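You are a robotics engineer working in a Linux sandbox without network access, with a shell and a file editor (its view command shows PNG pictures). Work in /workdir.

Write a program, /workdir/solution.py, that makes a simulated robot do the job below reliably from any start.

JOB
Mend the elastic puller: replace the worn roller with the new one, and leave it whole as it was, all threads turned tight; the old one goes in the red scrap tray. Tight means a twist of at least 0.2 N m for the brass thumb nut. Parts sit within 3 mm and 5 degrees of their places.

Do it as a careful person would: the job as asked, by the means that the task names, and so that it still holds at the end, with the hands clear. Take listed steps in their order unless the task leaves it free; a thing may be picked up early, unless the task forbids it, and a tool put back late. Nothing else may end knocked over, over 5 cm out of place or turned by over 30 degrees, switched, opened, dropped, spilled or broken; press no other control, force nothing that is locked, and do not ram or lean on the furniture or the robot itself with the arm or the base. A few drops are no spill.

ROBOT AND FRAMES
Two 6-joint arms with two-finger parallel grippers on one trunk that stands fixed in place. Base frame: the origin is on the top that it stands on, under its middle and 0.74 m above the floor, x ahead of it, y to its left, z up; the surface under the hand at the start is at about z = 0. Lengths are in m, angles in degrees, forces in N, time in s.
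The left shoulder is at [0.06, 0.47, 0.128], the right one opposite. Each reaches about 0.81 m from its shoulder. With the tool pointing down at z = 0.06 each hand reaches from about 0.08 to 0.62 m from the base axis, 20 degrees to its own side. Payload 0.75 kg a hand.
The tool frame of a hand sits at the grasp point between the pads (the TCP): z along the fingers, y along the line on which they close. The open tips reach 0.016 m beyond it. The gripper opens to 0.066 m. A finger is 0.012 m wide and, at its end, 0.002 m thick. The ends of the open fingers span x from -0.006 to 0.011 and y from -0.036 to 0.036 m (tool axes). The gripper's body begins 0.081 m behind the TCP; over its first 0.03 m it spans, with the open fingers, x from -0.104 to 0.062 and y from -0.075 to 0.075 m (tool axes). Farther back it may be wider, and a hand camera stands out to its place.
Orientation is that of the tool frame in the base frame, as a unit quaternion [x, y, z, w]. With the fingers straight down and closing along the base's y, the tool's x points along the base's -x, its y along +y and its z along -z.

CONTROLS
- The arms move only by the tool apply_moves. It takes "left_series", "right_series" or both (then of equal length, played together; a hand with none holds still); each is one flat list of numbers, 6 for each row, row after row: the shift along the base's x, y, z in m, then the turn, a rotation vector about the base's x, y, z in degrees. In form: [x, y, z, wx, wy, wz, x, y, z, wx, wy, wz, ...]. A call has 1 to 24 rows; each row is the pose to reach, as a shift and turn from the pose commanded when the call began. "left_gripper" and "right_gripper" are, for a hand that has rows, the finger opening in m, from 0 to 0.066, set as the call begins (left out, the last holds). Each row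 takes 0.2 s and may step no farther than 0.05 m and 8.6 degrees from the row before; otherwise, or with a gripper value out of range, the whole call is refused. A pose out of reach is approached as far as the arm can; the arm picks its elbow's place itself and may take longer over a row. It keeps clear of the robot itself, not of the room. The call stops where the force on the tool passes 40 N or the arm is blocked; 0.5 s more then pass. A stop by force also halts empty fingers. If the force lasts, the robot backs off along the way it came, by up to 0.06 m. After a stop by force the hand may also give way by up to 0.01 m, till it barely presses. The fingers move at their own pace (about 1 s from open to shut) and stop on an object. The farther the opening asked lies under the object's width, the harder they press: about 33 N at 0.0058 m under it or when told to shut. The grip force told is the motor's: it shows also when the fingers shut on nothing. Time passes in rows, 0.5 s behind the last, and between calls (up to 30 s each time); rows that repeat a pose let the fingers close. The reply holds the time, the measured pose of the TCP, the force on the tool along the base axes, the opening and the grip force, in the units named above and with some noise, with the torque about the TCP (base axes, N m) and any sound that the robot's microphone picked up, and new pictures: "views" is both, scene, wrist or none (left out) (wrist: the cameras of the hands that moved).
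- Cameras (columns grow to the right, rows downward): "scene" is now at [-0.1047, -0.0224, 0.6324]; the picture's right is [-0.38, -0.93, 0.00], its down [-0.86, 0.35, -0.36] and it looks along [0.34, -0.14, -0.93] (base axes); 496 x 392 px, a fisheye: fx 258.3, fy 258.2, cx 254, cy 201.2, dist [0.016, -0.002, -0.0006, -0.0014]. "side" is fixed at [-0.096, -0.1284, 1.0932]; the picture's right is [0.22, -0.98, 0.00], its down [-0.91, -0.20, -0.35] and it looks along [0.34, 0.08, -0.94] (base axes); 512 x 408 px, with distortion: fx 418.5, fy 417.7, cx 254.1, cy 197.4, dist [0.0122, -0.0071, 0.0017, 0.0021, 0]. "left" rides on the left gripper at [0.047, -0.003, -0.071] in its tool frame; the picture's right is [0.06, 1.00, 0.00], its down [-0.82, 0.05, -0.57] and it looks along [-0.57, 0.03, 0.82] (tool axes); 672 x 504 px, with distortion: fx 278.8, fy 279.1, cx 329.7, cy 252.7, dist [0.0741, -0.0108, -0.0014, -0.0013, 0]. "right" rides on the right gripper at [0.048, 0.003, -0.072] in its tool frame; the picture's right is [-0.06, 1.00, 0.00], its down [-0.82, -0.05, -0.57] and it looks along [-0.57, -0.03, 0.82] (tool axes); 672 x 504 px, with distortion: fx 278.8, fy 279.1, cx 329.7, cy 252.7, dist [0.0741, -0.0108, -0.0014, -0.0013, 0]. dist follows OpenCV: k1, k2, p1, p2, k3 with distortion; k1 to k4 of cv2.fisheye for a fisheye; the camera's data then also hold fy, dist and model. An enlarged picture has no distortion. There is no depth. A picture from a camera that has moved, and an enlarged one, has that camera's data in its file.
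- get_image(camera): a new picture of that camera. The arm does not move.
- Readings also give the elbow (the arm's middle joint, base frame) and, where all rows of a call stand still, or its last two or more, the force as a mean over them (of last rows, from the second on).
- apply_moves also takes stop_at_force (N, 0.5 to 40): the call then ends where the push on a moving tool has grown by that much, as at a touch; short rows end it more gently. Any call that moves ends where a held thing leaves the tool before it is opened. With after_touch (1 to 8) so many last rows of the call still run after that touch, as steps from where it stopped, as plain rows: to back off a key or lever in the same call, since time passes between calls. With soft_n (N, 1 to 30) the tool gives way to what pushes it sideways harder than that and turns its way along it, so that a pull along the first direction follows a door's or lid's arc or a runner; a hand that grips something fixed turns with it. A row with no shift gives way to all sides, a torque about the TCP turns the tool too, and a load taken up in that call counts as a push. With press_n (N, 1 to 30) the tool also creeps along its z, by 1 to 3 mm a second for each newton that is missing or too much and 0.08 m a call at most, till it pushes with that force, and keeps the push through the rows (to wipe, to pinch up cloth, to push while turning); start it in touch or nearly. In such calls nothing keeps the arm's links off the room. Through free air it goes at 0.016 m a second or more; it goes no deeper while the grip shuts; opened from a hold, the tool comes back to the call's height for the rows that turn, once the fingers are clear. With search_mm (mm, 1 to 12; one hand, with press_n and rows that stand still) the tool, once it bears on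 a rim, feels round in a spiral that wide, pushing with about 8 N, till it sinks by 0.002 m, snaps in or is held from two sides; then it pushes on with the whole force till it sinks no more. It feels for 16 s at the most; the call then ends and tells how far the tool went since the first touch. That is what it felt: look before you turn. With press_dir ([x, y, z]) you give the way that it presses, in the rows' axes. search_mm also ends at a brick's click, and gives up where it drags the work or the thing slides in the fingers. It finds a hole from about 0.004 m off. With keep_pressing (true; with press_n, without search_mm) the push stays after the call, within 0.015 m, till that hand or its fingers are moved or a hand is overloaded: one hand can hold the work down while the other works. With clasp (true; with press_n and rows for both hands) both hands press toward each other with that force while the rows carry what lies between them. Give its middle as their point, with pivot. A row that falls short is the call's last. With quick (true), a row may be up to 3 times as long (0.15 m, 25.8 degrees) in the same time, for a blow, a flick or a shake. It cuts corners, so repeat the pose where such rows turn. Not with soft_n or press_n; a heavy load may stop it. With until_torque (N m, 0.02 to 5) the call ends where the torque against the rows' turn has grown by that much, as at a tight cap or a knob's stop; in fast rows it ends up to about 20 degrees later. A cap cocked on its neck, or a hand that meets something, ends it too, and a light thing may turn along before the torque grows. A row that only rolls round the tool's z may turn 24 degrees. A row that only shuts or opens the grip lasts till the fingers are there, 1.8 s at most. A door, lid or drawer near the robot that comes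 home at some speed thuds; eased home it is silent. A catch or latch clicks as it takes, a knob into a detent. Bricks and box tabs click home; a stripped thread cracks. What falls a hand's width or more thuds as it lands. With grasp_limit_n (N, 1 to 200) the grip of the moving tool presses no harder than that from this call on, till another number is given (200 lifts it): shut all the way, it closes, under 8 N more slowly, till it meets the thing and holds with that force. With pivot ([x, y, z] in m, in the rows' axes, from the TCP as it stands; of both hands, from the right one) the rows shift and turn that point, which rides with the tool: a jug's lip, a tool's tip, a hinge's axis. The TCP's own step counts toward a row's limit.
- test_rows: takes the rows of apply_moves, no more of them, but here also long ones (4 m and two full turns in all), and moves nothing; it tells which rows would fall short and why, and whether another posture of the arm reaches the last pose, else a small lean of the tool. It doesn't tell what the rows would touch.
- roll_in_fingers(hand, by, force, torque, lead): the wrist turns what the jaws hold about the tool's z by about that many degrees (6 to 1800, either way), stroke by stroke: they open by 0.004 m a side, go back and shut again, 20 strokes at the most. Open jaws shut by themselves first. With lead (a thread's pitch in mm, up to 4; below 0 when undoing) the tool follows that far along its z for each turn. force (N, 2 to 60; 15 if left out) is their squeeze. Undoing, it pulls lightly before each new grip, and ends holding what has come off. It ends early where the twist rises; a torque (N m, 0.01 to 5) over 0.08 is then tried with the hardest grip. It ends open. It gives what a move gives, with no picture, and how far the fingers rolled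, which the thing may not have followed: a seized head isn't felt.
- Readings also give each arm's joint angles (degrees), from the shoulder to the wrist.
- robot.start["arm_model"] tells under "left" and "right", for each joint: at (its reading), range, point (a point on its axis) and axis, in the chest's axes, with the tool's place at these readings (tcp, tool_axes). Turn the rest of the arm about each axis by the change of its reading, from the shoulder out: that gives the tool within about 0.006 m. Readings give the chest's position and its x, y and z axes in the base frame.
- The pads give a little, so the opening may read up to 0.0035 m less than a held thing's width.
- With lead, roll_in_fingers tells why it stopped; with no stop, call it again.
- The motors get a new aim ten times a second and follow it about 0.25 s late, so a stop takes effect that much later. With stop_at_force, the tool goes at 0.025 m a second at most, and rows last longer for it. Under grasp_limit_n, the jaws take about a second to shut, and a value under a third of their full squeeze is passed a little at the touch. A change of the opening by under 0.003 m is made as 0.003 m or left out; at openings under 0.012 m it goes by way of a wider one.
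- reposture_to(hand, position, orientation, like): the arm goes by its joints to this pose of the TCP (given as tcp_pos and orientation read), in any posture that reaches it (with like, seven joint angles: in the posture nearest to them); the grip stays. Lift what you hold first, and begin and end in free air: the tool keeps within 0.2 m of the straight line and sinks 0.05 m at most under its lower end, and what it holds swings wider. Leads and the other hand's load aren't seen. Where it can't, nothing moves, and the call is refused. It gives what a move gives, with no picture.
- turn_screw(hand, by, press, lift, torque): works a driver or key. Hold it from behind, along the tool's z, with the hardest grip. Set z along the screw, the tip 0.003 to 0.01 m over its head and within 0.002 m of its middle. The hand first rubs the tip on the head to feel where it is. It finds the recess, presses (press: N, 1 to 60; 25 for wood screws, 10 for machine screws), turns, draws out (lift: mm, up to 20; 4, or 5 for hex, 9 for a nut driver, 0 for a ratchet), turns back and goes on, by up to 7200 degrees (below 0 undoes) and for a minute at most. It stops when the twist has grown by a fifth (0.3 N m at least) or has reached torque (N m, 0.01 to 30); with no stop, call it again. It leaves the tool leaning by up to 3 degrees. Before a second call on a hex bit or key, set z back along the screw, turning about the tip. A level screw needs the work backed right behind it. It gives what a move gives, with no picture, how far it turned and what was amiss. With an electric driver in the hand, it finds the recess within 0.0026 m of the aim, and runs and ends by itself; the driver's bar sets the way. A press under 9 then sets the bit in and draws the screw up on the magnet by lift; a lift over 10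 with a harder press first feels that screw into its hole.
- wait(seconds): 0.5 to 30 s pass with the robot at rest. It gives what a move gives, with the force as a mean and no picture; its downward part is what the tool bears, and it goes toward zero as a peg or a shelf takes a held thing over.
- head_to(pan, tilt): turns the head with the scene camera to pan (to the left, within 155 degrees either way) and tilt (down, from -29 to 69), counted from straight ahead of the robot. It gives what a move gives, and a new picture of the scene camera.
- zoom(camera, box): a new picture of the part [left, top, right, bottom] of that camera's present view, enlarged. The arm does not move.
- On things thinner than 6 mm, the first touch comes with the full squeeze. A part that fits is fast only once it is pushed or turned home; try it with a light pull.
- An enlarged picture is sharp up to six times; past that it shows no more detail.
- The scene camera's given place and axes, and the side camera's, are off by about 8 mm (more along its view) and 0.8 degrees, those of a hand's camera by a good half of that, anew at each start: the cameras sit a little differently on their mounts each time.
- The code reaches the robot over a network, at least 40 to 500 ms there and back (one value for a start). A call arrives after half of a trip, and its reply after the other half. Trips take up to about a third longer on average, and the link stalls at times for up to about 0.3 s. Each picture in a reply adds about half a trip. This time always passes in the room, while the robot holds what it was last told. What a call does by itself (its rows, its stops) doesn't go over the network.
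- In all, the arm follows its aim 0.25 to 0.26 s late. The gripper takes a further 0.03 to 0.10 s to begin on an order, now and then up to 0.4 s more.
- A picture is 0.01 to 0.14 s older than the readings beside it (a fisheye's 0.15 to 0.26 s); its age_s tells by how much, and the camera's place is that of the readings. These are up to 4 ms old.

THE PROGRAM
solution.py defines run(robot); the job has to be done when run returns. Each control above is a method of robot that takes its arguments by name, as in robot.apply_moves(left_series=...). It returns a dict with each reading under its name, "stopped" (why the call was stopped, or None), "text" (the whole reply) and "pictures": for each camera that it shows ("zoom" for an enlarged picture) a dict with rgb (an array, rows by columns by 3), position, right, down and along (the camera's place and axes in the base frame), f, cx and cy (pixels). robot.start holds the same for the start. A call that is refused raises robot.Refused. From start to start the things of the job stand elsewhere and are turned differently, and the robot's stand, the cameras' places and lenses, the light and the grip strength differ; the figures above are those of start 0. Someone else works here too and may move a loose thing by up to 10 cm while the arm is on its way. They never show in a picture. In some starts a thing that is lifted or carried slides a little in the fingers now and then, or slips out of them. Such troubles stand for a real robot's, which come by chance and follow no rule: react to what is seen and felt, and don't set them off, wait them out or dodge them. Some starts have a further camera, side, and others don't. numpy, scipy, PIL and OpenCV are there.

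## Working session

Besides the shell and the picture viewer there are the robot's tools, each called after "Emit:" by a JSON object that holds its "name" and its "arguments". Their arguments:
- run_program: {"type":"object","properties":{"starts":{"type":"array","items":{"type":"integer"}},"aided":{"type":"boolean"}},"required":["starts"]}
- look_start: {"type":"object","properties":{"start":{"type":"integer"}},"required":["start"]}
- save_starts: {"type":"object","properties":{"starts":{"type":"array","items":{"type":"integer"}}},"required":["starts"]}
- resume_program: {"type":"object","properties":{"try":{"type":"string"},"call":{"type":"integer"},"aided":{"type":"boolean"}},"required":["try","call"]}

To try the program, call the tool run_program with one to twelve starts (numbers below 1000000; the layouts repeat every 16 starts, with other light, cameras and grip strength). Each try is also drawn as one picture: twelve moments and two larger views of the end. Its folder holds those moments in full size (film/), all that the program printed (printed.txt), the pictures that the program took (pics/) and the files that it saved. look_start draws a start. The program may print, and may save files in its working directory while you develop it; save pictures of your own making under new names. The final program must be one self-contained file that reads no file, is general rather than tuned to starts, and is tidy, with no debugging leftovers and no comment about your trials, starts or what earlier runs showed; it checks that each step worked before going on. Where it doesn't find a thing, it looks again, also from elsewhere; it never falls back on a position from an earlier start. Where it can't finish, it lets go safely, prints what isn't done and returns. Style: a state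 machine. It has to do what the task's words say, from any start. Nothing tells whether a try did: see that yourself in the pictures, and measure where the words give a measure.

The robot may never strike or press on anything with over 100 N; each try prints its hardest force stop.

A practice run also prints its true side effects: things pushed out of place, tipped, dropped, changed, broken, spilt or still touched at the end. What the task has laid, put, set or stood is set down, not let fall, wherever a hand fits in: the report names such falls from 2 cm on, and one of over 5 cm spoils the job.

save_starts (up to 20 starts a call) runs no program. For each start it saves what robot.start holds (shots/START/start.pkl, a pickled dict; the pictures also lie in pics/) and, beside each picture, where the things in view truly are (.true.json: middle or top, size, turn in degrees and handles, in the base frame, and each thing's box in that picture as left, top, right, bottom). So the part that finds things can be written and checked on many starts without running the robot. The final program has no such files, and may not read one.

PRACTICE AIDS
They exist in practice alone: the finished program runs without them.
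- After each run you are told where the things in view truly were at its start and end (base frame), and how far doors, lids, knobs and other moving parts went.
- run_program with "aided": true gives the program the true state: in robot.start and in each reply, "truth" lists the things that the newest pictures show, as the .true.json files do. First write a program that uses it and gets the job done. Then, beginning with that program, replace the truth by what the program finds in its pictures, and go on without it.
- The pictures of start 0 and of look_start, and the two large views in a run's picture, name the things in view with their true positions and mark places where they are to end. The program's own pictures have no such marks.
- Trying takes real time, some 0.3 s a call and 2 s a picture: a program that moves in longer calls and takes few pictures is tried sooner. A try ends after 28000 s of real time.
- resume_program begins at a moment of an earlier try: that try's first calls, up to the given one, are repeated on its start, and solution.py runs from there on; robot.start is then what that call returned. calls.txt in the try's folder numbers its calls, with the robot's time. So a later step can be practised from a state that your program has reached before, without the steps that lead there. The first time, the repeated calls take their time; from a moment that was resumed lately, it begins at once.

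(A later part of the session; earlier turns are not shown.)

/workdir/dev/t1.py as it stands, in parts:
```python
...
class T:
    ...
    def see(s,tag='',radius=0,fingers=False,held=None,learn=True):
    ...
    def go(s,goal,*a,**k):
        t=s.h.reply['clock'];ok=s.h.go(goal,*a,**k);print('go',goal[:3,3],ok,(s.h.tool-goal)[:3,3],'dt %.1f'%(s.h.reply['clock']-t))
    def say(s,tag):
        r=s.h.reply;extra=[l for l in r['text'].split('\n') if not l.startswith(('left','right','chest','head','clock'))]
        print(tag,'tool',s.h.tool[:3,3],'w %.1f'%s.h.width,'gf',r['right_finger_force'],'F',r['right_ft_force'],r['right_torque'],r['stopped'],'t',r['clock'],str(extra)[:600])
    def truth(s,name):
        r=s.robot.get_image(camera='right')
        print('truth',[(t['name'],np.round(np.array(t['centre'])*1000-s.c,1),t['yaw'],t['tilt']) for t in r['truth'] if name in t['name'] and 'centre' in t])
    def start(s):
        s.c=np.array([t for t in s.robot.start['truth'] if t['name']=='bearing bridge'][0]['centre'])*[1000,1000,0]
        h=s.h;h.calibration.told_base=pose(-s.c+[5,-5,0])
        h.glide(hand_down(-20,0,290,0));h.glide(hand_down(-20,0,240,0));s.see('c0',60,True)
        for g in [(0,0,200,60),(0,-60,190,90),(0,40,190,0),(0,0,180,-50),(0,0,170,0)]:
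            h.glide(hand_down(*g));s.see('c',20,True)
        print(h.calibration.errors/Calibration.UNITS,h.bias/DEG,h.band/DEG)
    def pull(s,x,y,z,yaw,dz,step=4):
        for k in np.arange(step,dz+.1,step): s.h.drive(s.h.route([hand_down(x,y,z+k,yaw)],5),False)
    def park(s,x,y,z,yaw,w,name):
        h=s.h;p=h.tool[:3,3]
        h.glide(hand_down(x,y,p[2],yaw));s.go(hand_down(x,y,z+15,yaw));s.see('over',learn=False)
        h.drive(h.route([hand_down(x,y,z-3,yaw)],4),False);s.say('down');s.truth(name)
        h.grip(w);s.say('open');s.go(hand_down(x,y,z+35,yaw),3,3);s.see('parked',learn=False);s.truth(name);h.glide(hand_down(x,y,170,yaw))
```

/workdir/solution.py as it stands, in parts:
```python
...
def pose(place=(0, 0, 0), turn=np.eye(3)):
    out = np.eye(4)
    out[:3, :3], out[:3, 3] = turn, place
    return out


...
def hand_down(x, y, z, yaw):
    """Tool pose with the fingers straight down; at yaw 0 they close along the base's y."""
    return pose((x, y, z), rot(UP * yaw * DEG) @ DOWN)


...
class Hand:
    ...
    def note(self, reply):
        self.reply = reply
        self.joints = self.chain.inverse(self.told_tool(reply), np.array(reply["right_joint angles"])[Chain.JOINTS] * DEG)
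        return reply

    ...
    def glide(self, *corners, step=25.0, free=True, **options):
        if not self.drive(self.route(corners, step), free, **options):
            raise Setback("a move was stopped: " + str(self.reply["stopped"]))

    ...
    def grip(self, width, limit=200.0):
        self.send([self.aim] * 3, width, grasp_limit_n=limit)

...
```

```bash
cd /workdir; cat src/30_vision.py src/40_arm.py
```

```text
# ---------------------------------------------------------------- pictures

class View:
    """One picture with its lens, and its camera's pose as the robot tells it."""

    def __init__(self, picture):
        self.rgb = picture["rgb"]
        self.height, self.width = self.rgb.shape[:2]
        self.focal = np.array([picture["f"], picture.get("fy", picture["f"])], float)
        self.centre = np.array([picture["cx"], picture["cy"]], float)
        self.fisheye = picture.get("model") == "fisheye"
        self.dist = np.array(picture.get("dist", np.zeros(5)), float)
        axes = np.c_[picture["right"], picture["down"], picture["along"]]
        self.told = pose(np.array(picture["position"]) * 1000, Rotation.from_matrix(axes).as_matrix())
        self.tone = np.log(cv2.GaussianBlur(self.rgb.astype(np.float32), (0, 0), 0.6) + 120)

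    def project(self, points):
        """Pixels of points that are given in the camera's frame."""
        points = np.atleast_2d(points)
        depth = np.maximum(points[:, 2], 1e-3)
        x, y = points[:, 0] / depth, points[:, 1] / depth
        r2 = x * x + y * y
        if self.fisheye:
            r = np.sqrt(r2) + 1e-12
            angle = np.arctan(r)
            scale = angle * (1 + sum(k * angle ** (2 * i + 2) for i, k in enumerate(self.dist[:4]))) / r
            return np.c_[x * scale, y * scale] * self.focal + self.centre
        k1, k2, p1, p2, k3 = self.dist
        r2 = np.minimum(r2, 4.0)
        scale = 1 + r2 * (k1 + r2 * (k2 + r2 * k3))
        return np.c_[x * scale + 2 * p1 * x * y + p2 * (r2 + 2 * x * x),
                     y * scale + p1 * (r2 + 2 * y * y) + 2 * p2 * x * y] * self.focal + self.centre

    def rays(self, pixels):
        """Lines of sight, in the camera's frame, through these pixels."""
        pixels = np.asarray(pixels, float).reshape(-1, 1, 2)
        lens = np.array([[self.focal[0], 0, self.centre[0]], [0, self.focal[1], self.centre[1]], [0, 0, 1]])
        undo = cv2.fisheye.undistortPoints if self.fisheye else cv2.undistortPoints
        flat = undo(pixels, lens, self.dist[:4] if self.fisheye else self.dist).reshape(-1, 2)
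        return np.c_[flat, np.ones(len(flat))]

    def on_level(self, camera, pixels, z):
        """Where these pixels lie if they show something at height z."""
        rays = self.rays(pixels) @ camera[:3, :3].T
        return camera[:3, 3] + rays * ((z - camera[2, 3]) / np.minimum(rays[:, 2:], -1e-3))

    def shows(self, pixels, border=3):
        return ((pixels >= border) & (pixels <= [self.width - 1 - border, self.height - 1 - border])).all(-1)

    @staticmethod
    def sample(image, pixels):
        pixels = pixels.astype(np.float32)
        return cv2.remap(image, pixels[..., 0], pixels[..., 1], cv2.INTER_LINEAR, borderMode=cv2.BORDER_REPLICATE)


class Outline:
    """The edges of a shape that a view should show, with their pixels and normals."""

    def __init__(self, view, shape, seen, covers=()):
        eye = inv(seen)[:3, 3]
        points, tangents, numbers = shape.outline(eye)
        ahead = carry(seen, points)
        pixels = view.project(ahead)
        along = view.project(carry(seen, points + 0.05 * tangents)) - pixels
        stretch = norm(along, axis=1) + 1e-12
        along /= stretch[:, None]
        keep = view.shows(pixels, 5) & (ahead[:, 2] > 25) & (stretch * ahead[:, 2] > 0.012 * view.focal[0])
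        keep[keep] = ~shape.hides(eye, points[keep], -0.15)
        for cover, where, margin in covers:
            back = inv(where)
            keep[keep] = ~cover.hides(back[:3, 3], carry(back, ahead[keep]), margin)
        index = np.flatnonzero(keep)
        crowded = np.zeros(len(points), bool)
        if len(index):
            a, b = index[cKDTree(pixels[index]).query_pairs(3.0, output_type="ndarray")].T
            twins = (numbers[a] != numbers[b]) & (np.abs((along[a] * along[b]).sum(1)) > 0.8)
            crowded[a[twins]] = crowded[b[twins]] = True
        self.index, self.numbers, self.crowded = index, numbers[index], crowded[index]
        self.points, self.pixels, self.along = points[index], pixels[index], along[index]
        self.normals = self.along[:, ::-1] * [1, -1]

    def match(self, view, reach):
        """For each point: how far along its normal the likeliest edge lies, and how clear it is (0 to 1)."""
        steps = np.arange(-reach - 1.5, reach + 1.51, 0.5)
        spots = self.pixels[:, None] + steps[None, :, None] * self.normals[:, None]
        profile = sum(view.sample(view.tone, spots + side * self.along[:, None]) for side in (-1.2, 0, 1.2)) / 3
        slope = norm(profile[:, 3:] - profile[:, :-3], axis=2)
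        where = (steps[3:] + steps[:-3])[1:-1] / 2
        left, middle, right = slope[:, :-2], slope[:, 1:-1], slope[:, 2:]
        merit = np.sqrt(middle) * (middle >= left) * (middle > right) * np.exp(-0.7 * (where / reach) ** 2)
        rows, best = np.arange(len(merit)), merit.argmax(1)
        left, middle, right = left[rows, best], middle[rows, best], right[rows, best]
        offset = where[best] + (0.25 * (left - right) / np.minimum(left - 2 * middle + right, -1e-6)).clip(-0.3, 0.3)
        return offset, ((middle - 0.025) / 0.05).clip(0, 1) * (merit[rows, best] > 0)


class Fit:
    """Fits a shape's pose in the camera's frame (`seen`) to the edges of a view.

    `share` is the part of the expected edges that was found, `info` what the picture alone tells of the pose.
    """

    def __init__(self, view, shape, guess, prior, covers=(), reaches=(7, 4, 2.5, 1.5), begin=None):
        self.seen = guess if begin is None else begin
        self.share, self.count, self.info = 0.0, 0.0, np.zeros((6, 6))
        for reach in reaches:
            outline = Outline(view, shape, self.seen, covers)
            if len(outline.points) < 12:
                self.share = self.count = 0.0
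                return
            offset, clear = outline.match(view, reach)
            found = outline.pixels + offset[:, None] * outline.normals
            weight = clear * np.where(outline.crowded, 0.15, 1.0) / (0.7 + 0.15 * reach) ** 2
            for scale in (1.0, 0.7, 0.45, 0.3):
                miss = self.miss(view, outline, found, self.seen)
                slopes = np.array([(self.miss(view, outline, found, moved(self.seen, 1e-4 * e)) - miss) / 1e-4
                                   for e in np.eye(6)]).T
                trust = weight / (1 + (miss / (scale * reach + 0.15)) ** 2) ** 2
                self.info = slopes.T @ (slopes * trust[:, None])
                pull = prior @ motion_to(self.seen, guess) - slopes.T @ (trust * miss)
                self.seen = moved(self.seen, np.linalg.solve(self.info + prior, pull))
        self.outline, self.found = outline, found
        self.hits = clear * (np.abs(self.miss(view, outline, found, self.seen)) < 0.9)
        self.count, self.share = self.hits.sum(), self.hits.mean()

    @staticmethod
    def miss(view, outline, found, seen):
        return ((view.project(carry(seen, outline.points)) - found) * outline.normals).sum(1)


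def likely_poses(view, shape, guess, radius, covers=(), count=3):
    """Slides the expected outline up to `radius` pixels over the view; gives the poses where it suits best."""
    outline = Outline(view, shape, guess, covers)
    if len(outline.points) < 12:
        return []
    soft = cv2.GaussianBlur(view.tone, (0, 0), 1.2)
    gx, gy = (cv2.Sobel(soft, cv2.CV_32F, *order) / 8 for order in ((1, 0), (0, 1)))
    xx, xy, yy = (gx * gx).sum(2), (gx * gy).sum(2), (gy * gy).sum(2)
    power = xx + yy + 1e-9
    clear = ((np.sqrt(power) - 0.008) / 0.035).clip(0, 1) / power
    maps = [np.pad(cv2.GaussianBlur(m * clear, (0, 0), 1.2), radius) for m in (xx - yy, 2 * xy)]
    size = 2 * radius + 1
    score = np.zeros((size, size), np.float32)
    for (u, v), (nx, ny) in zip(outline.pixels.round().astype(int), outline.normals):
        score += (nx * nx - ny * ny) * maps[0][v:v + size, u:u + size] + 2 * nx * ny * maps[1][v:v + size, u:u + size]
    middle = carry(guess, outline.points).mean(0)
    poses = []
    for _ in range(count):
        u, v = cv2.minMaxLoc(score)[3]
        cv2.circle(score, (u, v), 5, -1e6, -1)
        ray = view.rays(view.project(middle) + [u - radius, v - radius])[0]
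        poses.append(pose(turn=rot(np.cross(middle / norm(middle), ray / norm(ray)))) @ guess)
    return poses


def search(view, shape, guess, prior, radius, covers=(), count=3):
    """The best fit of a shape whose place in the view is known only to `radius` pixels."""
    fits = [Fit(view, shape, guess, prior, covers, (9, 6, 4, 2.5, 1.5), begin)
            for begin in likely_poses(view, shape, guess, radius, covers, count) or [guess]]
    return max(fits, key=lambda fit: fit.count)


# ---------------------------------------------------------------- the arm

class Setback(Exception):
    """A step did not work as planned."""


class Chain:
    """The right arm's joints, as the robot describes them."""

    JOINTS = [0, 1, 3, 4, 5, 6]

    def __init__(self, start):
        model, chest = start["arm_model"]["right"], np.array(start["chest position"])
        self.home = np.array(model["at"])[self.JOINTS] * DEG
        self.limits = np.array(model["range"])[self.JOINTS] * DEG
        self.points = (np.array(model["point"])[self.JOINTS] + chest) * 1000
        axes = np.array(model["axis"])[self.JOINTS]
        self.axes = axes / norm(axes, axis=1)[:, None]
        self.tool = pose((model["tcp"] + chest) * 1000, Rotation.from_matrix(np.transpose(model["tool_axes"])).as_matrix())
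        self.axes[5] = self.tool[:3, 2] * np.sign(self.axes[5] @ self.tool[:3, 2])
        self.points[5] = self.tool[:3, 3]

    def forward(self, joints):
        """The tool's pose and the Jacobian."""
        link, axes, points = np.eye(4), [], []
        for axis, point, angle in zip(self.axes, self.points, joints - self.home):
            axes.append(link[:3, :3] @ axis)
            points.append(carry(link, point))
            turn = rot(axis * angle)
            link = link @ pose(point - turn @ point, turn)
        tool = link @ self.tool
        return tool, np.vstack([np.cross(axes, tool[:3, 3] - points).T, np.transpose(axes)])

    def inverse(self, goal, joints):
        for _ in range(40):
            tool, jacobian = self.forward(joints)
            step = np.linalg.lstsq(jacobian, np.r_[(goal - tool)[:3, 3], rotvec(goal[:3, :3] @ tool[:3, :3].T)], None)[0]
            joints = joints + step / max(1.0, np.abs(step).max() / 0.4)
            if np.abs(step).max() < 1e-4:
                return joints
        raise Setback("a pose is out of the arm's reach")


class Calibration:
    """Kalman filter for what the readings leave out: joint offsets, sag, the camera's seat and the base's place."""

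    UNITS = np.r_[[DEG] * 8, [1] * 3, [DEG] * 3, [1] * 3, [DEG] * 3]
    DOUBT = np.r_[1, 0.7, 0.7, 3.5, 3.5, 4, 0.15, 0.15, [4] * 3, [0.5] * 3, 15, 15, 2, 0.1, 0.1, 3]
    DRIFT = np.r_[[0.003] * 3, [0.008] * 3, [0] * 8, [0.03] * 3, [0] * 3]

    def __init__(self, chain, seat):
        self.chain, self.told_seat, self.told_base = chain, seat, np.eye(4)
        self.errors, self.doubt = np.zeros(20), np.diag((self.DOUBT * self.UNITS) ** 2)

    def seat(self, errors=None):
        errors = self.errors if errors is None else errors
        return pose(self.told_seat[:3, 3] + errors[8:11], rot(errors[11:14]) @ self.told_seat[:3, :3])

    def base(self, errors=None):
        errors = self.errors if errors is None else errors
        return pose(errors[14:17], rot(errors[17:20])) @ self.told_base

    def offsets(self, joints, errors):
        levers = -self.chain.forward(joints)[1][2, 1:3]
        return errors[:6] + np.r_[0, errors[6:8] * (levers / [430, 330] - 1), 0, 0, 0]

    def tool(self, joints, errors=None):
        """Where the tool truly is in the world at these joint readings."""
        errors = self.errors if errors is None else errors
        return self.base(errors) @ self.chain.forward(joints + self.offsets(joints, errors))[0]

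    def joints(self, tool, near):
        """The joint readings at which the tool truly has this pose."""
        true = self.chain.inverse(inv(self.base()) @ tool, near + self.errors[:6])
        return true - self.offsets(true - self.errors[:6], self.errors)

    def slopes(self, predict):
        now = predict(self.errors)
        return now, np.array([motion_to(now, predict(self.errors + 1e-3 * unit * e)) / (1e-3 * unit)
                              for unit, e in zip(self.UNITS, np.eye(20))]).T

    def expect(self, predict, noise):
        """A pose that the filter predicts, and its information matrix."""
        now, slopes = self.slopes(predict)
        return now, np.linalg.inv(4 * (slopes @ self.doubt @ slopes.T + noise))

    def learn(self, predict, fit, noise):
        before = self.errors
        self.doubt = self.doubt + np.diag((self.DRIFT * self.UNITS) ** 2)
        noise = noise + np.linalg.inv(fit.info + spread(100, 30))
        for _ in range(3):
            now, slopes = self.slopes(predict)
            gain = self.doubt @ slopes.T @ np.linalg.inv(slopes @ self.doubt @ slopes.T + noise)
            self.errors = before + gain @ (motion_to(now, fit.seen) + slopes @ (self.errors - before))
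        self.doubt = self.doubt - gain @ slopes @ self.doubt
        self.doubt = (self.doubt + self.doubt.T) / 2


class Hand:
    """Moves the right hand to true poses in spite of the joints' friction.

    A joint that turns trails its aim by its `band` and rests `bias` off it; both are learnt from free moves.
    """

    BAND = np.array([0.28, 0.65, 0.38, 0.16, 0.16, 0.3]) * DEG
    SHAKE = [1.5, -1.4, 1.3, -1.2, 1.1, -1.0, 0.9, -0.8]

    def __init__(self, robot):
        self.robot, self.chain = robot, Chain(robot.start)
        seat = inv(self.told_tool(robot.start)) @ View(robot.start["pictures"]["right"]).told
        self.calibration = Calibration(self.chain, seat)
        self.bias, self.band = np.zeros(6), self.BAND.copy()
        self.doubt = np.tile(np.diag([0.6, 0.08]) ** 2 * DEG ** 2, (6, 1, 1))
        self.note(robot.start)
        self.aim = self.joints

    @staticmethod
    def told_tool(reply):
        return pose(np.array(reply["right_tcp_pos"]) * 1000, Rotation.from_quat(reply["right_orientation"]).as_matrix())

    @property
    def tool(self):
        return self.calibration.tool(self.joints)

    @property
    def width(self):
        return self.reply["right_width"] * 1000

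    def note(self, reply):
        self.reply = reply
        self.joints = self.chain.inverse(self.told_tool(reply), np.array(reply["right_joint angles"])[Chain.JOINTS] * DEG)
        return reply

    def lose_aim(self):
        """After the robot has steered by itself, all that is known of its aim is that it is near the tool."""
        self.aim = self.joints - self.bias
        self.doubt[:, 0, 0] += (2 * self.BAND) ** 2

    def send(self, aims, width=None, **options):
        """Plays a list of joint aims as rows; tells whether they ran to their end."""
        if width is not None:
            options["right_gripper"] = float(np.clip(width, 0, WIDE_OPEN)) / 1000
        rows = []
        for before, aim in zip([self.aim, *aims], aims):
            step = self.chain.forward((before + aim) / 2)[1] @ (aim - before)
            most = 16 if np.abs(aim - before)[:5].max() < 1e-9 else 8
            count = int(max(1, np.ceil(norm(step[:3]) / 45), np.ceil(norm(step[3:]) / (most * DEG))))
            rows += [before + (aim - before) * (i + 1) / count for i in range(count)]
        while rows:
            origin, series = self.chain.forward(self.aim)[0], []
            for aim in rows[:24]:
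                if np.abs(aim - self.aim).sum() > 170 * DEG and series:
                    break
                row = self.chain.forward(aim)[0]
                series += [*(row - origin)[:3, 3] / 1000, *rotvec(row[:3, :3] @ origin[:3, :3].T) / DEG]
            self.note(self.robot.apply_moves(right_series=[round(float(v), 6) for v in series], **options))
            self.aim, rows = rows[len(series) // 6 - 1], rows[len(series) // 6:]
            if self.reply["stopped"]:
                self.lose_aim()
                return False
        return True

    def take_aim(self):
        """In free air: sets the robot's own aim to a pose that is known exactly."""
        tool = self.chain.forward(self.aim)[0]
        like = [float(a) for a in np.insert(self.aim, 2, 0) / DEG]
        self.note(self.robot.reposture_to(hand="right", position=(tool[:3, 3] / 1000).tolist(), like=like,
                                          orientation=Rotation.from_matrix(tool[:3, :3]).as_quat().tolist()))

    def roll(self, angle, **options):
        """Turns the last joint alone, to this reading."""
        return self.send([np.r_[self.aim[:5], angle * DEG]], **options)

    def route(self, corners, step):
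        """Joint readings along straight lines through these poses."""
        route, here = [self.joints], self.tool
        for corner in corners:
            shift, turn = (corner - here)[:3, 3], rotvec(corner[:3, :3] @ here[:3, :3].T)
            count = int(max(1, np.ceil(norm(shift) / step), np.ceil(norm(turn) / (6.5 * DEG))))
            for share in np.arange(1, count + 1) / count:
                tool = pose(here[:3, 3] + share * shift, rot(share * turn) @ here[:3, :3])
                route.append(self.calibration.joints(tool, route[-1]))
            here = corner
        return np.array(route)

    def drive(self, route, free=True, least=0.03 * DEG, **options):
        """Follows a route of joint readings with each turning joint aimed ahead by its band, and ends unstrained."""
        begin, way, aims = self.joints, np.zeros(6), []
        for before, joints in zip(route, route[1:]):
            way = np.where(np.abs(joints - before) > least, np.sign(joints - before), way)
            aims.append(joints - self.bias + way * self.band)
        if not self.send(aims + [aims[-1]] * 2 + [route[-1] - self.bias], **options):
            return False
        self.doubt[:, 0, 0] += (0.02 * np.abs(route[-1] - begin).max()) ** 2 + (0.01 * DEG) ** 2
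        for j in np.flatnonzero(way) if free else []:
            miss, slope = self.joints[j] - route[-1][j], np.array([1, -way[j]])
            gain = self.doubt[j] @ slope / (slope @ self.doubt[j] @ slope + (0.12 * DEG) ** 2)
            self.bias[j] += gain[0] * miss
            self.band[j] = np.clip(self.band[j] + gain[1] * miss, 0.4 * self.BAND[j], 2 * self.BAND[j])
            self.doubt[j] -= np.outer(gain, slope @ self.doubt[j])
        return True

    def glide(self, *corners, step=25.0, free=True, **options):
        if not self.drive(self.route(corners, step), free, **options):
            raise Setback("a move was stopped: " + str(self.reply["stopped"]))

    def shake(self, aim=None, size=1.0, **options):
        """A dying tremor about the aim, which frees the joints from their friction."""
        aim = self.aim if aim is None else aim
        return self.send([aim + size * a * self.band * [1, 1, -1, 1, -1, 1] for a in self.SHAKE] + [aim], **options)

    def settle(self):
        """In free air: finds out anew where the joints rest."""
        self.shake()
        self.bias = self.joints - self.aim
        self.doubt[:, 0, :] = self.doubt[:, :, 0] = 0
        self.doubt[:, 0, 0] = (0.15 * DEG) ** 2

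    def go(self, goal, across=1.0, upward=1.5, turn=0.7, tries=12, **options):
        """Goes to a pose in free air and corrects until it is met within these mm and degrees."""
        self.glide(goal, **options)
        for _ in range(tries):
            tool = self.tool
            miss = np.r_[(goal - tool)[:3, 3], rotvec(goal[:3, :3] @ tool[:3, :3].T)]
            if norm(miss[:2]) < across and abs(miss[2]) < upward and norm(miss[3:]) < turn * DEG:
                return True
            if norm(miss[:3]) > 5 or norm(miss[3:]) > 2 * DEG:
                self.glide(goal, step=8)
                continue
            scale = 1 / np.array([across, across, upward, *[turn * DEG] * 3])
            steps = self.fewest_turns(self.chain.forward(self.joints)[1] * scale[:, None], miss * scale)
            self.drive(np.array([self.joints, self.joints + steps]), least=1e-6)
        return False

    @staticmethod
    def fewest_turns(jacobian, miss):
        """Joint steps that mend a miss; as each joint that turns adds scatter, as few as will do."""
        best, cost = np.zeros(6), np.inf
        for pick in range(1, 64):
            used = [j for j in range(6) if pick >> j & 1]
            steps = np.linalg.lstsq(jacobian[:, used], miss, None)[0]
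            total = norm(jacobian[:, used] @ steps - miss) ** 2 + 0.3 * norm(jacobian[:, used] * 0.08 * DEG) ** 2
            if total < cost:
                best, cost = np.zeros(6), total
                best[used] = steps
        return best

    def grip(self, width, limit=200.0):
        self.send([self.aim] * 3, width, grasp_limit_n=limit)

    def look(self):
        """A new picture of the hand's camera. Its told place is a second reading of the joints."""
        view = View(self.robot.get_image(camera="right")["pictures"]["right"])
        again = self.chain.inverse(view.told @ inv(self.calibration.told_seat), self.joints)
        self.joints = 0.3 * self.joints + 0.7 * again
        return view
```

```bash
cd /workdir; cat dev/t1.py dev/t1a.py dev/quiet.py dev/bundle.py dev/viz.py
```

```text
import pickle,os
np.set_printoptions(linewidth=200,precision=2,suppress=True)
HOMES={'wheel':(wheel_shape(),(0,0,119)),'nutL':(nut_shape(),(0,54,116)),'nutR':(nut_shape(),(0,-54,116)),'bridge':(bridge_shape(),(0,0,106)),'flange':(flange_shape(),(0,0,92)),'worn':(roller_shape(),(0,0,66))}
def noise_at(point,shift=0.15,turn=0.04):
    A=np.eye(6);A[:3,3:]=np.cross(np.eye(3),point)
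    return A@np.linalg.inv(spread(shift,turn))@A.T
class T:
    def __init__(s,robot):
        s.robot=robot;s.h=Hand(robot);s.on=list(HOMES);s.n=0
    def shape(s):
        S=frame_shape()
        for k in s.on: S=S.plus(*HOMES[k])
        return S
    def save(s,v,tag,**kw):
        s.n+=1;c=s.h.calibration
        cv2.imwrite(f'v{s.n:03d}.png',v.rgb[:,:,::-1])
        pickle.dump(dict(tag=tag,lens=dict(f=v.focal[0],fy=v.focal[1],cx=v.centre[0],cy=v.centre[1],dist=v.dist),tool=s.h.tool,seat=c.seat(),width=s.h.width,on=list(s.on),**kw),open(f'v{s.n:03d}.pkl','wb'))
    def see(s,tag='',radius=0,fingers=False,held=None,learn=True):
        h=s.h;c=h.calibration;v=h.look();q=h.joints
        if fingers:
            pr=lambda e: inv(c.seat(e));N=np.linalg.inv(spread(.15,.15));g,I=c.expect(pr,N)
            f=search(v,finger_shape(h.width),g,I,25);print('fingers',round(f.share,2))
            if f.share>.6: c.learn(pr,f,N)
        pr=lambda e: inv(c.tool(q,e)@c.seat(e));N=noise_at(h.tool[:3,3]);g,I=c.expect(pr,N)
        cov=[(finger_bulk(h.width),inv(c.seat()),1.5)]
        if held: cov.append((held[0],inv(c.seat())@held[1],2))
        f=search(v,s.shape(),g,I,radius,cov) if radius else Fit(v,s.shape(),g,I,cov)
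        d=(inv(f.seen)@inv(c.seat())-h.tool)[:3,3]
        if f.share>.55 and learn: c.learn(pr,f,N)
        print('see',s.n+1,tag,'share %.2f n %d'%(f.share,f.count),'innov',d,'tool',h.tool[:3,3]);s.save(v,tag,seen=f.seen,held=held and held[1])
    def go(s,goal,*a,**k):
        t=s.h.reply['clock'];ok=s.h.go(goal,*a,**k);print('go',goal[:3,3],ok,(s.h.tool-goal)[:3,3],'dt %.1f'%(s.h.reply['clock']-t))
    def say(s,tag):
        r=s.h.reply;extra=[l for l in r['text'].split('\n') if not l.startswith(('left','right','chest','head','clock'))]
        print(tag,'tool',s.h.tool[:3,3],'w %.1f'%s.h.width,'gf',r['right_finger_force'],'F',r['right_ft_force'],r['right_torque'],r['stopped'],'t',r['clock'],str(extra)[:600])
    def truth(s,name):
        r=s.robot.get_image(camera='right')
        print('truth',[(t['name'],np.round(np.array(t['centre'])*1000-s.c,1),t['yaw'],t['tilt']) for t in r['truth'] if name in t['name'] and 'centre' in t])
    def start(s):
        s.c=np.array([t for t in s.robot.start['truth'] if t['name']=='bearing bridge'][0]['centre'])*[1000,1000,0]
        h=s.h;h.calibration.told_base=pose(-s.c+[5,-5,0])
        h.glide(hand_down(-20,0,290,0));h.glide(hand_down(-20,0,240,0));s.see('c0',60,True)
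        for g in [(0,0,200,60),(0,-60,190,90),(0,40,190,0),(0,0,180,-50),(0,0,170,0)]:
            h.glide(hand_down(*g));s.see('c',20,True)
        print(h.calibration.errors/Calibration.UNITS,h.bias/DEG,h.band/DEG)
    def pull(s,x,y,z,yaw,dz,step=4):
        for k in np.arange(step,dz+.1,step): s.h.drive(s.h.route([hand_down(x,y,z+k,yaw)],5),False)
    def park(s,x,y,z,yaw,w,name):
        h=s.h;p=h.tool[:3,3]
        h.glide(hand_down(x,y,p[2],yaw));s.go(hand_down(x,y,z+15,yaw));s.see('over',learn=False)
        h.drive(h.route([hand_down(x,y,z-3,yaw)],4),False);s.say('down');s.truth(name)
        h.grip(w);s.say('open');s.go(hand_down(x,y,z+35,yaw),3,3);s.see('parked',learn=False);s.truth(name);h.glide(hand_down(x,y,170,yaw))
def main(robot):
    t=T(robot);h=t.h;h.take_aim();t.say('reposture');h.settle();print('bias',h.bias/DEG);t.start()
    h.grip(42);t.go(hand_down(0,0,137,0),.6,.6,step=8)
    h.grip(0);t.pull(0,0,137,0,28);t.on.remove('wheel');t.go(hand_down(0,0,175,0));t.park(-90,-120,18,0,42,'wheel')
    def tl(tag): print(tag,'j6 %.1f lag %.2f'%(h.joints[5]/DEG,(h.aim-h.joints)[5]/DEG),h.tool[:3,3],h.tool[:2,2]/DEG,'w %.1f'%h.width,h.reply['right_ft_force'],h.reply['right_torque'][2],[l for l in h.reply['text'].split('\n') if l.startswith(('heard','stop'))],h.reply['clock'])
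    for name,y,px in (('nutR',-54,-140),('nutL',54,-190)):
        h.glide(hand_down(0,y,165,0));t.see('nut');h.grip(36);z=139
        for i in range(14):
            h.roll(150);tl('back');yaw=yaw_of(h.tool);t.go(hand_down(0,y,z,yaw),.5,.8,step=8);h.grip(0);tl('grip')
            h.roll(-150);tl('turned');t.truth('brass');z=h.tool[2,3];aim=h.aim
            up=h.calibration.joints(raised(h.tool,7),h.joints)-h.joints
            h.send([aim+up]*2);tl('pull')
            if h.tool[2,3]>z+1.5: break
            h.send([aim],36)
        t.on.remove(name);p=h.tool[:3,3];h.glide(hand_down(0,y,p[2]+20,yaw_of(h.tool)),free=False);h.roll(55);t.go(hand_down(0,y,175,0));t.see('nutheld',learn=False);t.truth('brass')
        t.park(px,-120,23,0,40,'brass')
    pickle.dump((h.calibration.errors,h.calibration.doubt,h.bias,h.band,h.aim,h.doubt),open('state.pkl','wb'))
def run(robot):
    import sys,traceback
    out=sys.stdout;sys.stdout=open('log.txt','w',buffering=1)
    try: main(robot)
    except Exception: traceback.print_exc(file=sys.stdout);print('CRASH',traceback.format_exc()[-300:],file=out)
    finally: sys.stdout=out
def bundle(G,make,items,fixed=(),reach=2.0,sig=3.0):
    """items: list of dict(view,seen,covers,key). One Gauss-Newton step over dims G and poses; returns G, sigmas"""
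    names=[k for k in G if k not in fixed]; n=len(names)
    keys={it.get('key') for it in items}
    S={k:make(G,k) for k in keys}; D={k:[make({**G,m:G[m]+1e-3},k) for m in names] for k in keys}
    H=np.eye(n)/sig**2;g=np.zeros(n);back=[];rr=[]
    for it in items:
        v,seen,key=it['view'],it['seen'],it.get('key')
        o=Outline(v,S[key],seen,it['covers'])
        off,cl=o.match(v,reach);found=o.pixels+off[:,None]*o.normals
        m=Fit.miss(v,o,found,seen);w=cl*np.where(o.crowded,.15,1)/(1+(m/(0.4*reach))**2)**2
        A=np.array([(Fit.miss(v,o,found,moved(seen,1e-4*e))-m)/1e-4 for e in np.eye(6)]).T
        eye=inv(seen)[:3,3];B=[]
        n0=len(S[key].outline(eye)[0])
        for d in D[key]:
            P=d.outline(eye)[0]
            B.append((((v.project(carry(seen,P[o.index]))-found)*o.normals).sum(1)-m)/1e-3 if len(P)==n0 else 0*m)
        B=np.array(B).T
        AA=np.linalg.inv(A.T@(A*w[:,None])+it.get('prior',spread(10,5)));AB=A.T@(B*w[:,None]);Am=A.T@(w*m)
        H+=B.T@(B*w[:,None])-AB.T@AA@AB;g+=B.T@(w*m)-AB.T@AA@Am;back.append((AA,AB,Am));rr.append(np.sqrt((w*m*m).sum()/w.sum()))
    dx=-np.linalg.solve(H,g)
    for it,(AA,AB,Am) in zip(items,back): it['seen']=moved(it['seen'],-AA@(Am+AB@dx))
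    return {**G,**{k:G[k]+d for k,d in zip(names,dx)}},dict(zip(names,np.sqrt(np.diag(np.linalg.inv(H))))),np.mean(rr)
def tcp_of(r): return pose(np.array(r['right_tcp_pos'])*1000,Rotation.from_quat(r['right_orientation']).as_matrix())
import cv2, numpy as np
def draw(view,items,box=None,s=3,gamma=0.7):
    """items: list of (pixels, hits or None)"""
    x0,y0,x1,y1=box or (0,0,view.width,view.height)
    im=view.rgb[y0:y1,x0:x1]; im=(255*(im/255.)**gamma).astype(np.uint8)
    im=np.ascontiguousarray(cv2.resize(im,None,fx=s,fy=s,interpolation=cv2.INTER_CUBIC))
    for px,h in items:
        for i,(u,v) in enumerate(px):
            c=(0,255,255) if h is None else ((0,255,0) if h[i]>0.3 else (255,0,0))
            if abs(u)<5000 and abs(v)<5000: cv2.circle(im,(int(((u-x0+.5)*s-.5)*16),int(((v-y0+.5)*s-.5)*16)),14 if s>1.5 else 8,c,-1,cv2.LINE_AA,4)
    return im
def sheet(ims,cols,out='/tmp/m.png'):
    h=max(i.shape[0] for i in ims);w=max(i.shape[1] for i in ims)
    M=np.zeros((h*((len(ims)+cols-1)//cols),w*cols,3),np.uint8)
    for k,i in enumerate(ims): M[k//cols*h:k//cols*h+i.shape[0],k%cols*w:k%cols*w+i.shape[1]]=i
    cv2.imwrite(out,M[:,:,::-1])
def ticks(im,box,s,step=20):
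    x0,y0,x1,y1=box
    for x in range(-(-x0//step)*step,x1,step):
        X=int((x-x0+.5)*s); cv2.line(im,(X,0),(X,8),(255,0,0)); cv2.putText(im,str(x),(X-12,20),0,.4,(255,0,0))
    for y in range(-(-y0//step)*step,y1,step):
        Y=int((y-y0+.5)*s); cv2.line(im,(0,Y),(8,Y),(255,0,0)); cv2.putText(im,str(y),(10,Y+4),0,.4,(255,0,0))
    return im
```

```bash
cd /workdir; ls runs/012_start3; grep -n "^see" runs/012_start3/log.txt; tail -5 runs/012_start3/calls.txt; cat mont.py
```

```text
calls.txt
film
film.png
log.txt
pics
printed.txt
solution.py
state.pkl
v001.pkl
v001.png
v002.pkl
v002.png
v003.pkl
v003.png
v004.pkl
v004.png
v005.pkl
v005.png
v006.pkl
v006.png
v007.pkl
v007.png
v008.pkl
v008.png
v009.pkl
v009.png
v010.pkl
v010.png
v011.pkl
v011.png
v012.pkl
v012.png
v013.pkl
v013.png
v014.pkl
v014.png
v015.pkl
v015.png
v016.pkl
v016.png
4:see 1 c0 share 0.80 n 820 innov [-6.9  13.75  0.86] tool [-25.88  16.78 239.83]
6:see 2 c share 0.81 n 723 innov [ 0.69  0.78 -0.22] tool [  0.08  -1.13 197.77]
8:see 3 c share 0.82 n 898 innov [0.11 0.26 0.02] tool [  1.02 -59.45 193.72]
10:see 4 c share 0.85 n 832 innov [-0.34  0.02 -0.14] tool [ -1.05  42.44 187.91]
12:see 5 c share 0.79 n 689 innov [-0.22  0.08 -0.08] tool [  0.75  -1.72 180.86]
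14:see 6 c share 0.82 n 692 innov [-0.11 -0.08 -0.09] tool [ -0.09  -0.67 166.76]
19:see 7 over share 0.00 n 0 innov [-0. -0. -0.] tool [ -90.41 -120.13   33.26]
24:see 8 parked share 0.95 n 56 innov [-0.47 -1.09 -0.14] tool [ -90.85 -120.53   53.42]
26:see 9 nut share 0.82 n 636 innov [-0.03 -0.24 -0.09] tool [  1.47 -53.96 159.62]
76:see 10 nutheld share 0.82 n 570 innov [ 0.04  0.03 -0.05] tool [ -0.02 -52.89 174.69]
79:see 11 over share 0.96 n 25 innov [ 0.01 -0.32 -0.45] tool [-140.56 -119.75   37.91]
84:see 12 parked share 0.75 n 89 innov [-0.26 -0.61 -0.16] tool [-141.73 -121.15   58.86]
86:see 13 nut share 0.85 n 596 innov [-0.18 -0.17 -0.07] tool [ -1.47  56.17 160.27]
136:see 14 nutheld share 0.83 n 489 innov [0.02 0.12 0.22] tool [  0.56  54.35 174.19]
139:see 15 over share 0.98 n 46 innov [-0.05 -0.23 -0.52] tool [-190.2  -120.     36.81]
144:see 16 parked share 0.78 n 108 innov [-0.01 -0.32 -0.14] tool [-190.54 -119.74   58.28]
283 428.2 s apply_moves
284 429.8 s apply_moves
285 429.8 s get_image
286 429.9 s get_image
287 432.1 s apply_moves
import sys
from PIL import Image
def mont(files,out,cols=2,size=None):
    ims=[Image.open(f).convert('RGB') for f in files]
    if size: ims=[i.resize((size,int(i.height*size/i.width)),Image.LANCZOS) for i in ims]
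    w=max(i.width for i in ims);h=max(i.height for i in ims)
    rows=(len(ims)+cols-1)//cols
    M=Image.new('RGB',(w*cols,h*rows))
    for k,i in enumerate(ims): M.paste(i,(k%cols*w,k//cols*h))
    M.save(out)
if __name__=='__main__':
    mont(sys.argv[4:],sys.argv[1],int(sys.argv[2]),int(sys.argv[3]) or None)
```

```bash
cd /workdir; python3 mont.py /tmp/m.png 2 0 runs/012_start3/v009.png runs/012_start3/v010.png runs/012_start3/v014.png runs/012_start3/v016.png; cat runs/012_start3/printed.txt | head -30
```

```text
(no output)
```

View /tmp/m.png

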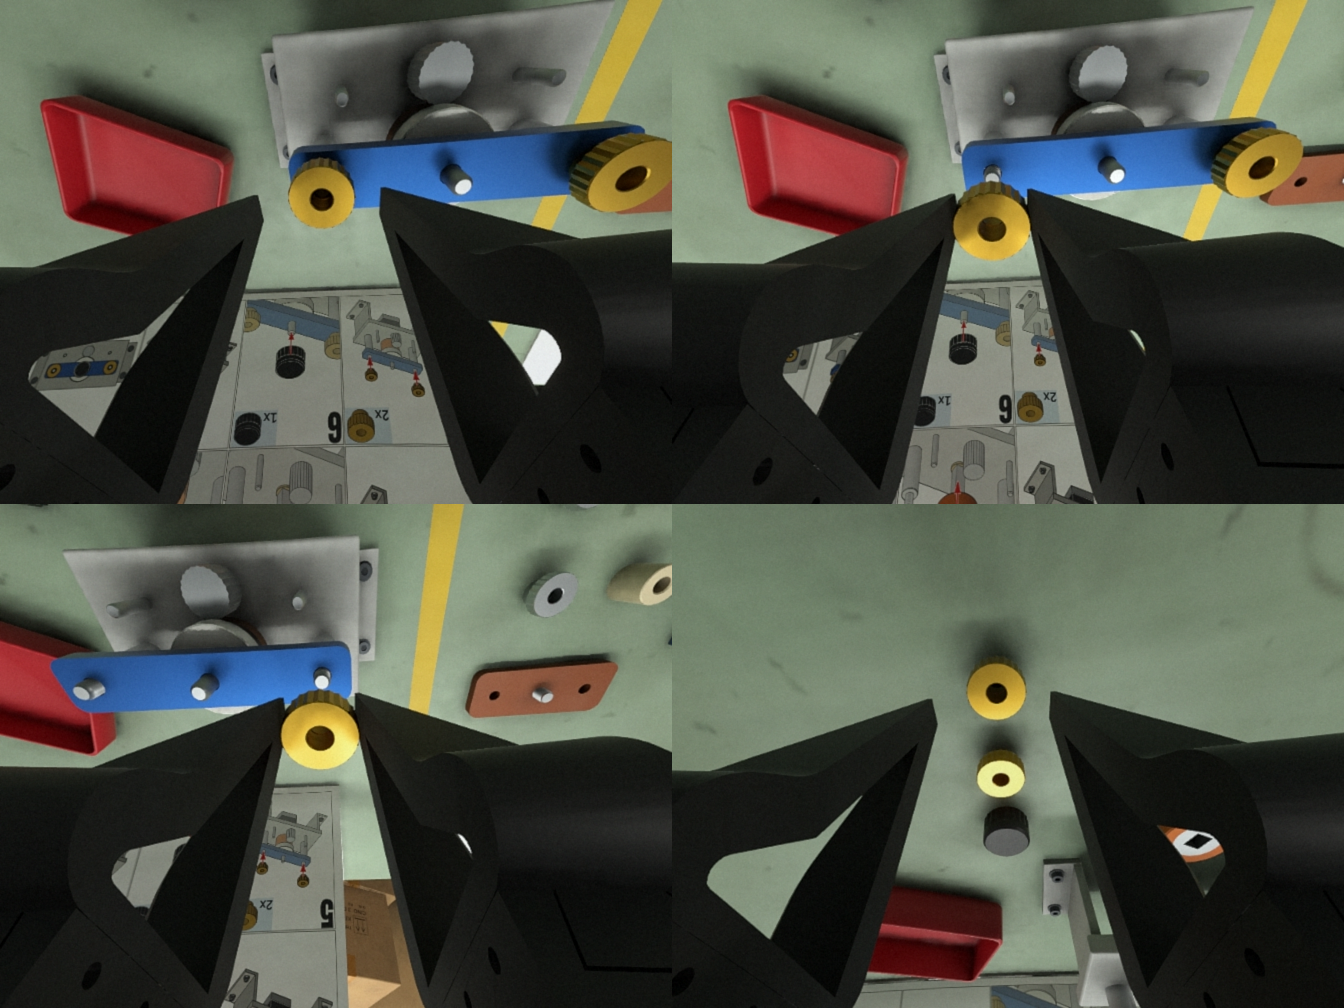

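```bash
cd /workdir; cat >> dev/t1.py <<'EOF'
def dump(t):
    h=t.h;pickle.dump((h.calibration.errors,h.calibration.doubt,h.bias,h.band,h.aim,h.doubt),open('state.pkl','wb'))
def resumed(robot,run,start,on):
    now=robot.start;robot.start=pickle.load(open(f'/workdir/shots/{start}/start.pkl','rb'))
    t=T(robot);h=t.h;h.note(now);t.on=on
    import json
    tr=json.load(open(f'/workdir/shots/{start}/pics/000_scene.true.json'))
    tr=tr if isinstance(tr,list) else tr['things']
    t.c=np.array([x for x in tr if x['name']=='bearing bridge'][0]['centre'])*[1000,1000,0]
    h.calibration.told_base=pose(-t.c+[5,-5,0])
    h.calibration.errors,h.calibration.doubt,h.bias,h.band,h.aim,h.doubt=pickle.load(open(f'/workdir/runs/{run}/state.pkl','rb'))
    return t
EOF
ls shots/3 shots/3/pics; head -c 1500 shots/3/pics/000_scene.true.json
cat > dev/t2a.py <<'EOF'
def main(robot):
    t=resumed(robot,'012_start3',3,['bridge','flange','worn']);h=t.h
    h.glide(hand_down(-60,-30,200,0))
    for g in [(0,0,170,0),(0,0,165,45),(0,3,160,90)]:
        h.glide(hand_down(*g));t.see('bridge')
    h.grip(40);t.go(hand_down(0,3,124,90),.6,.6,step=8);t.see('pre');h.grip(0);t.say('grip');t.see('gripped',learn=False)
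    t.pull(0,3,124,90,32);t.say('pulled');t.truth('bridge');t.on.remove('bridge');t.go(hand_down(0,3,165,90));t.see('heldbridge',learn=False);t.truth('bridge')
    h.glide(hand_down(0,3,180,90));t.park(-200,20,18,90,44,'bridge')
    for g in [(-30,0,170,30),(0,0,160,30)]:
        h.glide(hand_down(*g));t.see('flange')
    h.grip(60);t.go(hand_down(0,0,110,30),.6,.6,step=8);t.see('pre');h.grip(0);t.say('grip');t.see('gripped',learn=False)
    t.pull(0,0,110,30,44);t.say('pulled');t.truth('flange');t.on.remove('flange');t.go(hand_down(0,0,165,30));t.see('heldflange',learn=False);t.truth('flange')
    h.glide(hand_down(0,0,180,30));t.park(-130,-200,18,0,60,'flange')
    for g in [(-30,0,170,30),(0,0,160,30)]:
        h.glide(hand_down(*g));t.see('worn')
    h.grip(54);t.go(hand_down(0,0,94,30),.6,.6,step=8);t.see('pre');h.grip(0);t.say('grip');t.see('gripped',learn=False)
    t.pull(0,0,94,30,68);t.say('pulled');t.truth('roller');t.on.remove('worn');t.go(hand_down(0,0,175,30));t.see('heldworn',learn=False);t.truth('roller')
    h.glide(hand_down(0,0,190,30));t.park(33,-195,32,0,54,'roller')
    for g in [(-30,0,190,0),(-20,0,160,0),(0,-30,160,45),(0,-30,160,90),(0,30,160,-45),(0,30,160,-90),(-70,0,140,0),(-70,-54,150,0),(-70,54,150,0),(-95,-11,120,0),(-105,-11,70,0),(-105,-11,70,40),(-105,-11,70,-40),(-105,-11,170,0)]:
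        h.glide(hand_down(*g));t.see('bare')
    t.truth('');dump(t)
EOF
cat src/10* src/20* src/30* src/40* dev/t1.py dev/t2a.py dev/quiet.py > solution.py
```

```text
shots/3:
pics
start.pkl

shots/3/pics:
000_left.json
000_left.png
000_left.true.json
000_right.json
000_right.png
000_right.true.json
000_scene.json
000_scene.png
000_scene.true.json
000_side.json
000_side.png
000_side.true.json
{"time_s": 0.0, "things": [{"name": "new roller", "centre": [0.25, -0.121, 0.013], "size": [0.04, 0.04, 0.026], "yaw": -29.0, "tilt": 0, "foot_top_z": [0.0, 0.026], "box": [271, 188, 286, 205]}, {"name": "side flange", "centre": [0.345, -0.11, 0.098], "size": [0.046, 0.044, 0.012], "yaw": -90.0, "tilt": 0, "foot_top_z": [0.092, 0.104], "box": [262, 151, 279, 158]}, {"name": "bearing bridge", "centre": [0.345, -0.11, 0.111], "size": [0.136, 0.026, 0.01], "yaw": -90.0, "tilt": 0, "foot_top_z": [0.106, 0.116], "box": [244, 141, 297, 155]}, {"name": "brass thumb nut", "centre": [0.345, -0.056, 0.125], "size": [0.026, 0.025, 0.018], "yaw": -90.0, "tilt": 0, "foot_top_z": [0.116, 0.134], "box": [245, 140, 255, 151]}, {"name": "brass thumb nut", "centre": [0.345, -0.164, 0.125], "size": [0.026, 0.025, 0.018], "yaw": -90.0, "tilt": 0, "foot_top_z": [0.116, 0.134], "box": [286, 135, 297, 146]}, {"name": "hand wheel", "centre": [0.345, -0.11, 0.128], "size": [0.03, 0.03, 0.018], "yaw": -90.0, "tilt": 0, "foot_top_z": [0.119, 0.137], "box": [265, 136, 277, 149]}, {"name": "red scrap tray", "top": [0.378, -0.305, 0.004], "size": [0.104, 0.084], "yaw": 67.0}, {"name": "cartridge heater", "centre": [0.358, 0.425, 0.03], "size": [0.017, 0.017, 0.055], "yaw": -90.0, "tilt": 0, "foot_top_z": [0.002, 0.057], "box": [91, 180, 98, 188]}, {"name": "cartridge heater", "centre": [0.322, 0.425, 0.03], "size":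 [0.017, 0.017, 0.055], "yaw": -90.0, "tilt": 0, "foot_top_z": [0.002, 0.057], "box": [89, 1
```

Emit:
{"name": "resume_program", "arguments": {"try": "012_start3", "call": 287, "aided": true}}

```text
start 3: the program ran to its end; ended at 650 s after 170 calls; force stops 0; side effects: none; picture: runs/013_start3/film.png
truly, at the start (base frame, m): new roller middle [0.25, -0.121, 0.013], turned -29.0 degrees; side flange middle [0.345, -0.11, 0.098], turned -90.0 degrees; bearing bridge middle [0.345, -0.11, 0.111], turned -90.0 degrees; brass thumb nut middle [0.345, -0.056, 0.125], turned -90.0 degrees; brass thumb nut middle [0.345, -0.164, 0.125], turned -90.0 degrees; hand wheel middle [0.345, -0.11, 0.128], turned -90.0 degrees; red scrap tray top [0.378, -0.305, 0.004], turned 67.0 degrees; cartridge heater middle [0.358, 0.425, 0.03], turned -90.0 degrees; cartridge heater middle [0.322, 0.425, 0.03], turned -90.0 degrees; cartridge heater middle [0.286, 0.425, 0.03], turned -90.0 degrees; scrap tray middle [0.378, -0.305, 0.015], turned 67.0 degrees; cup die leaflet middle [0.604, 0.285, 0.133], turned -90.0 degrees; elastic puller leaflet middle [0.605, -0.264, 0.133], turned -90.0 degrees; ceramic spacer middle [0.335, 0.16, 0.014], turned -90.0 degrees; ceramic spacer middle [0.28, 0.16, 0.014], turned -90.0 degrees; insulating plate middle [0.41, 0.125, 0.011], turned -90.0 degrees
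truly, at the end (base frame, m): new roller middle [0.25, -0.121, 0.013], turned -29.0 degrees; side flange middle [0.215, -0.31, 0.006], turned -119.0 degrees; bearing bridge middle [0.145, -0.093, 0.005], turned -90.0 degrees; brass thumb nut middle [0.155, -0.229, 0.009], turned -63.0 degrees; brass thumb nut middle [0.203, -0.23, 0.009], turned -47.0 degrees; hand wheel middle [0.255, -0.23, 0.009], turned -90.0 degrees; worn roller middle [0.378, -0.305, 0.017], turned -120.0 degrees; red scrap tray top [0.379, -0.305, 0.004], turned 67.0 degrees; cartridge heater middle [0.358, 0.425, 0.03], turned -90.0 degrees; cartridge heater middle [0.322, 0.425, 0.03], turned -90.0 degrees; steel thumb nut middle [0.28, 0.1, 0.012], turned -90.0 degrees; cartridge heater middle [0.286, 0.425, 0.03], turned -90.0 degrees; scrap tray middle [0.379, -0.305, 0.015], turned 67.0 degrees; steel thumb nut middle [0.335, 0.1, 0.012], turned -90.0 degrees; ceramic spacer middle [0.28, 0.16, 0.014], turned -90.0 degrees; ceramic spacer middle [0.335, 0.16, 0.014], turned -90.0 degrees
```

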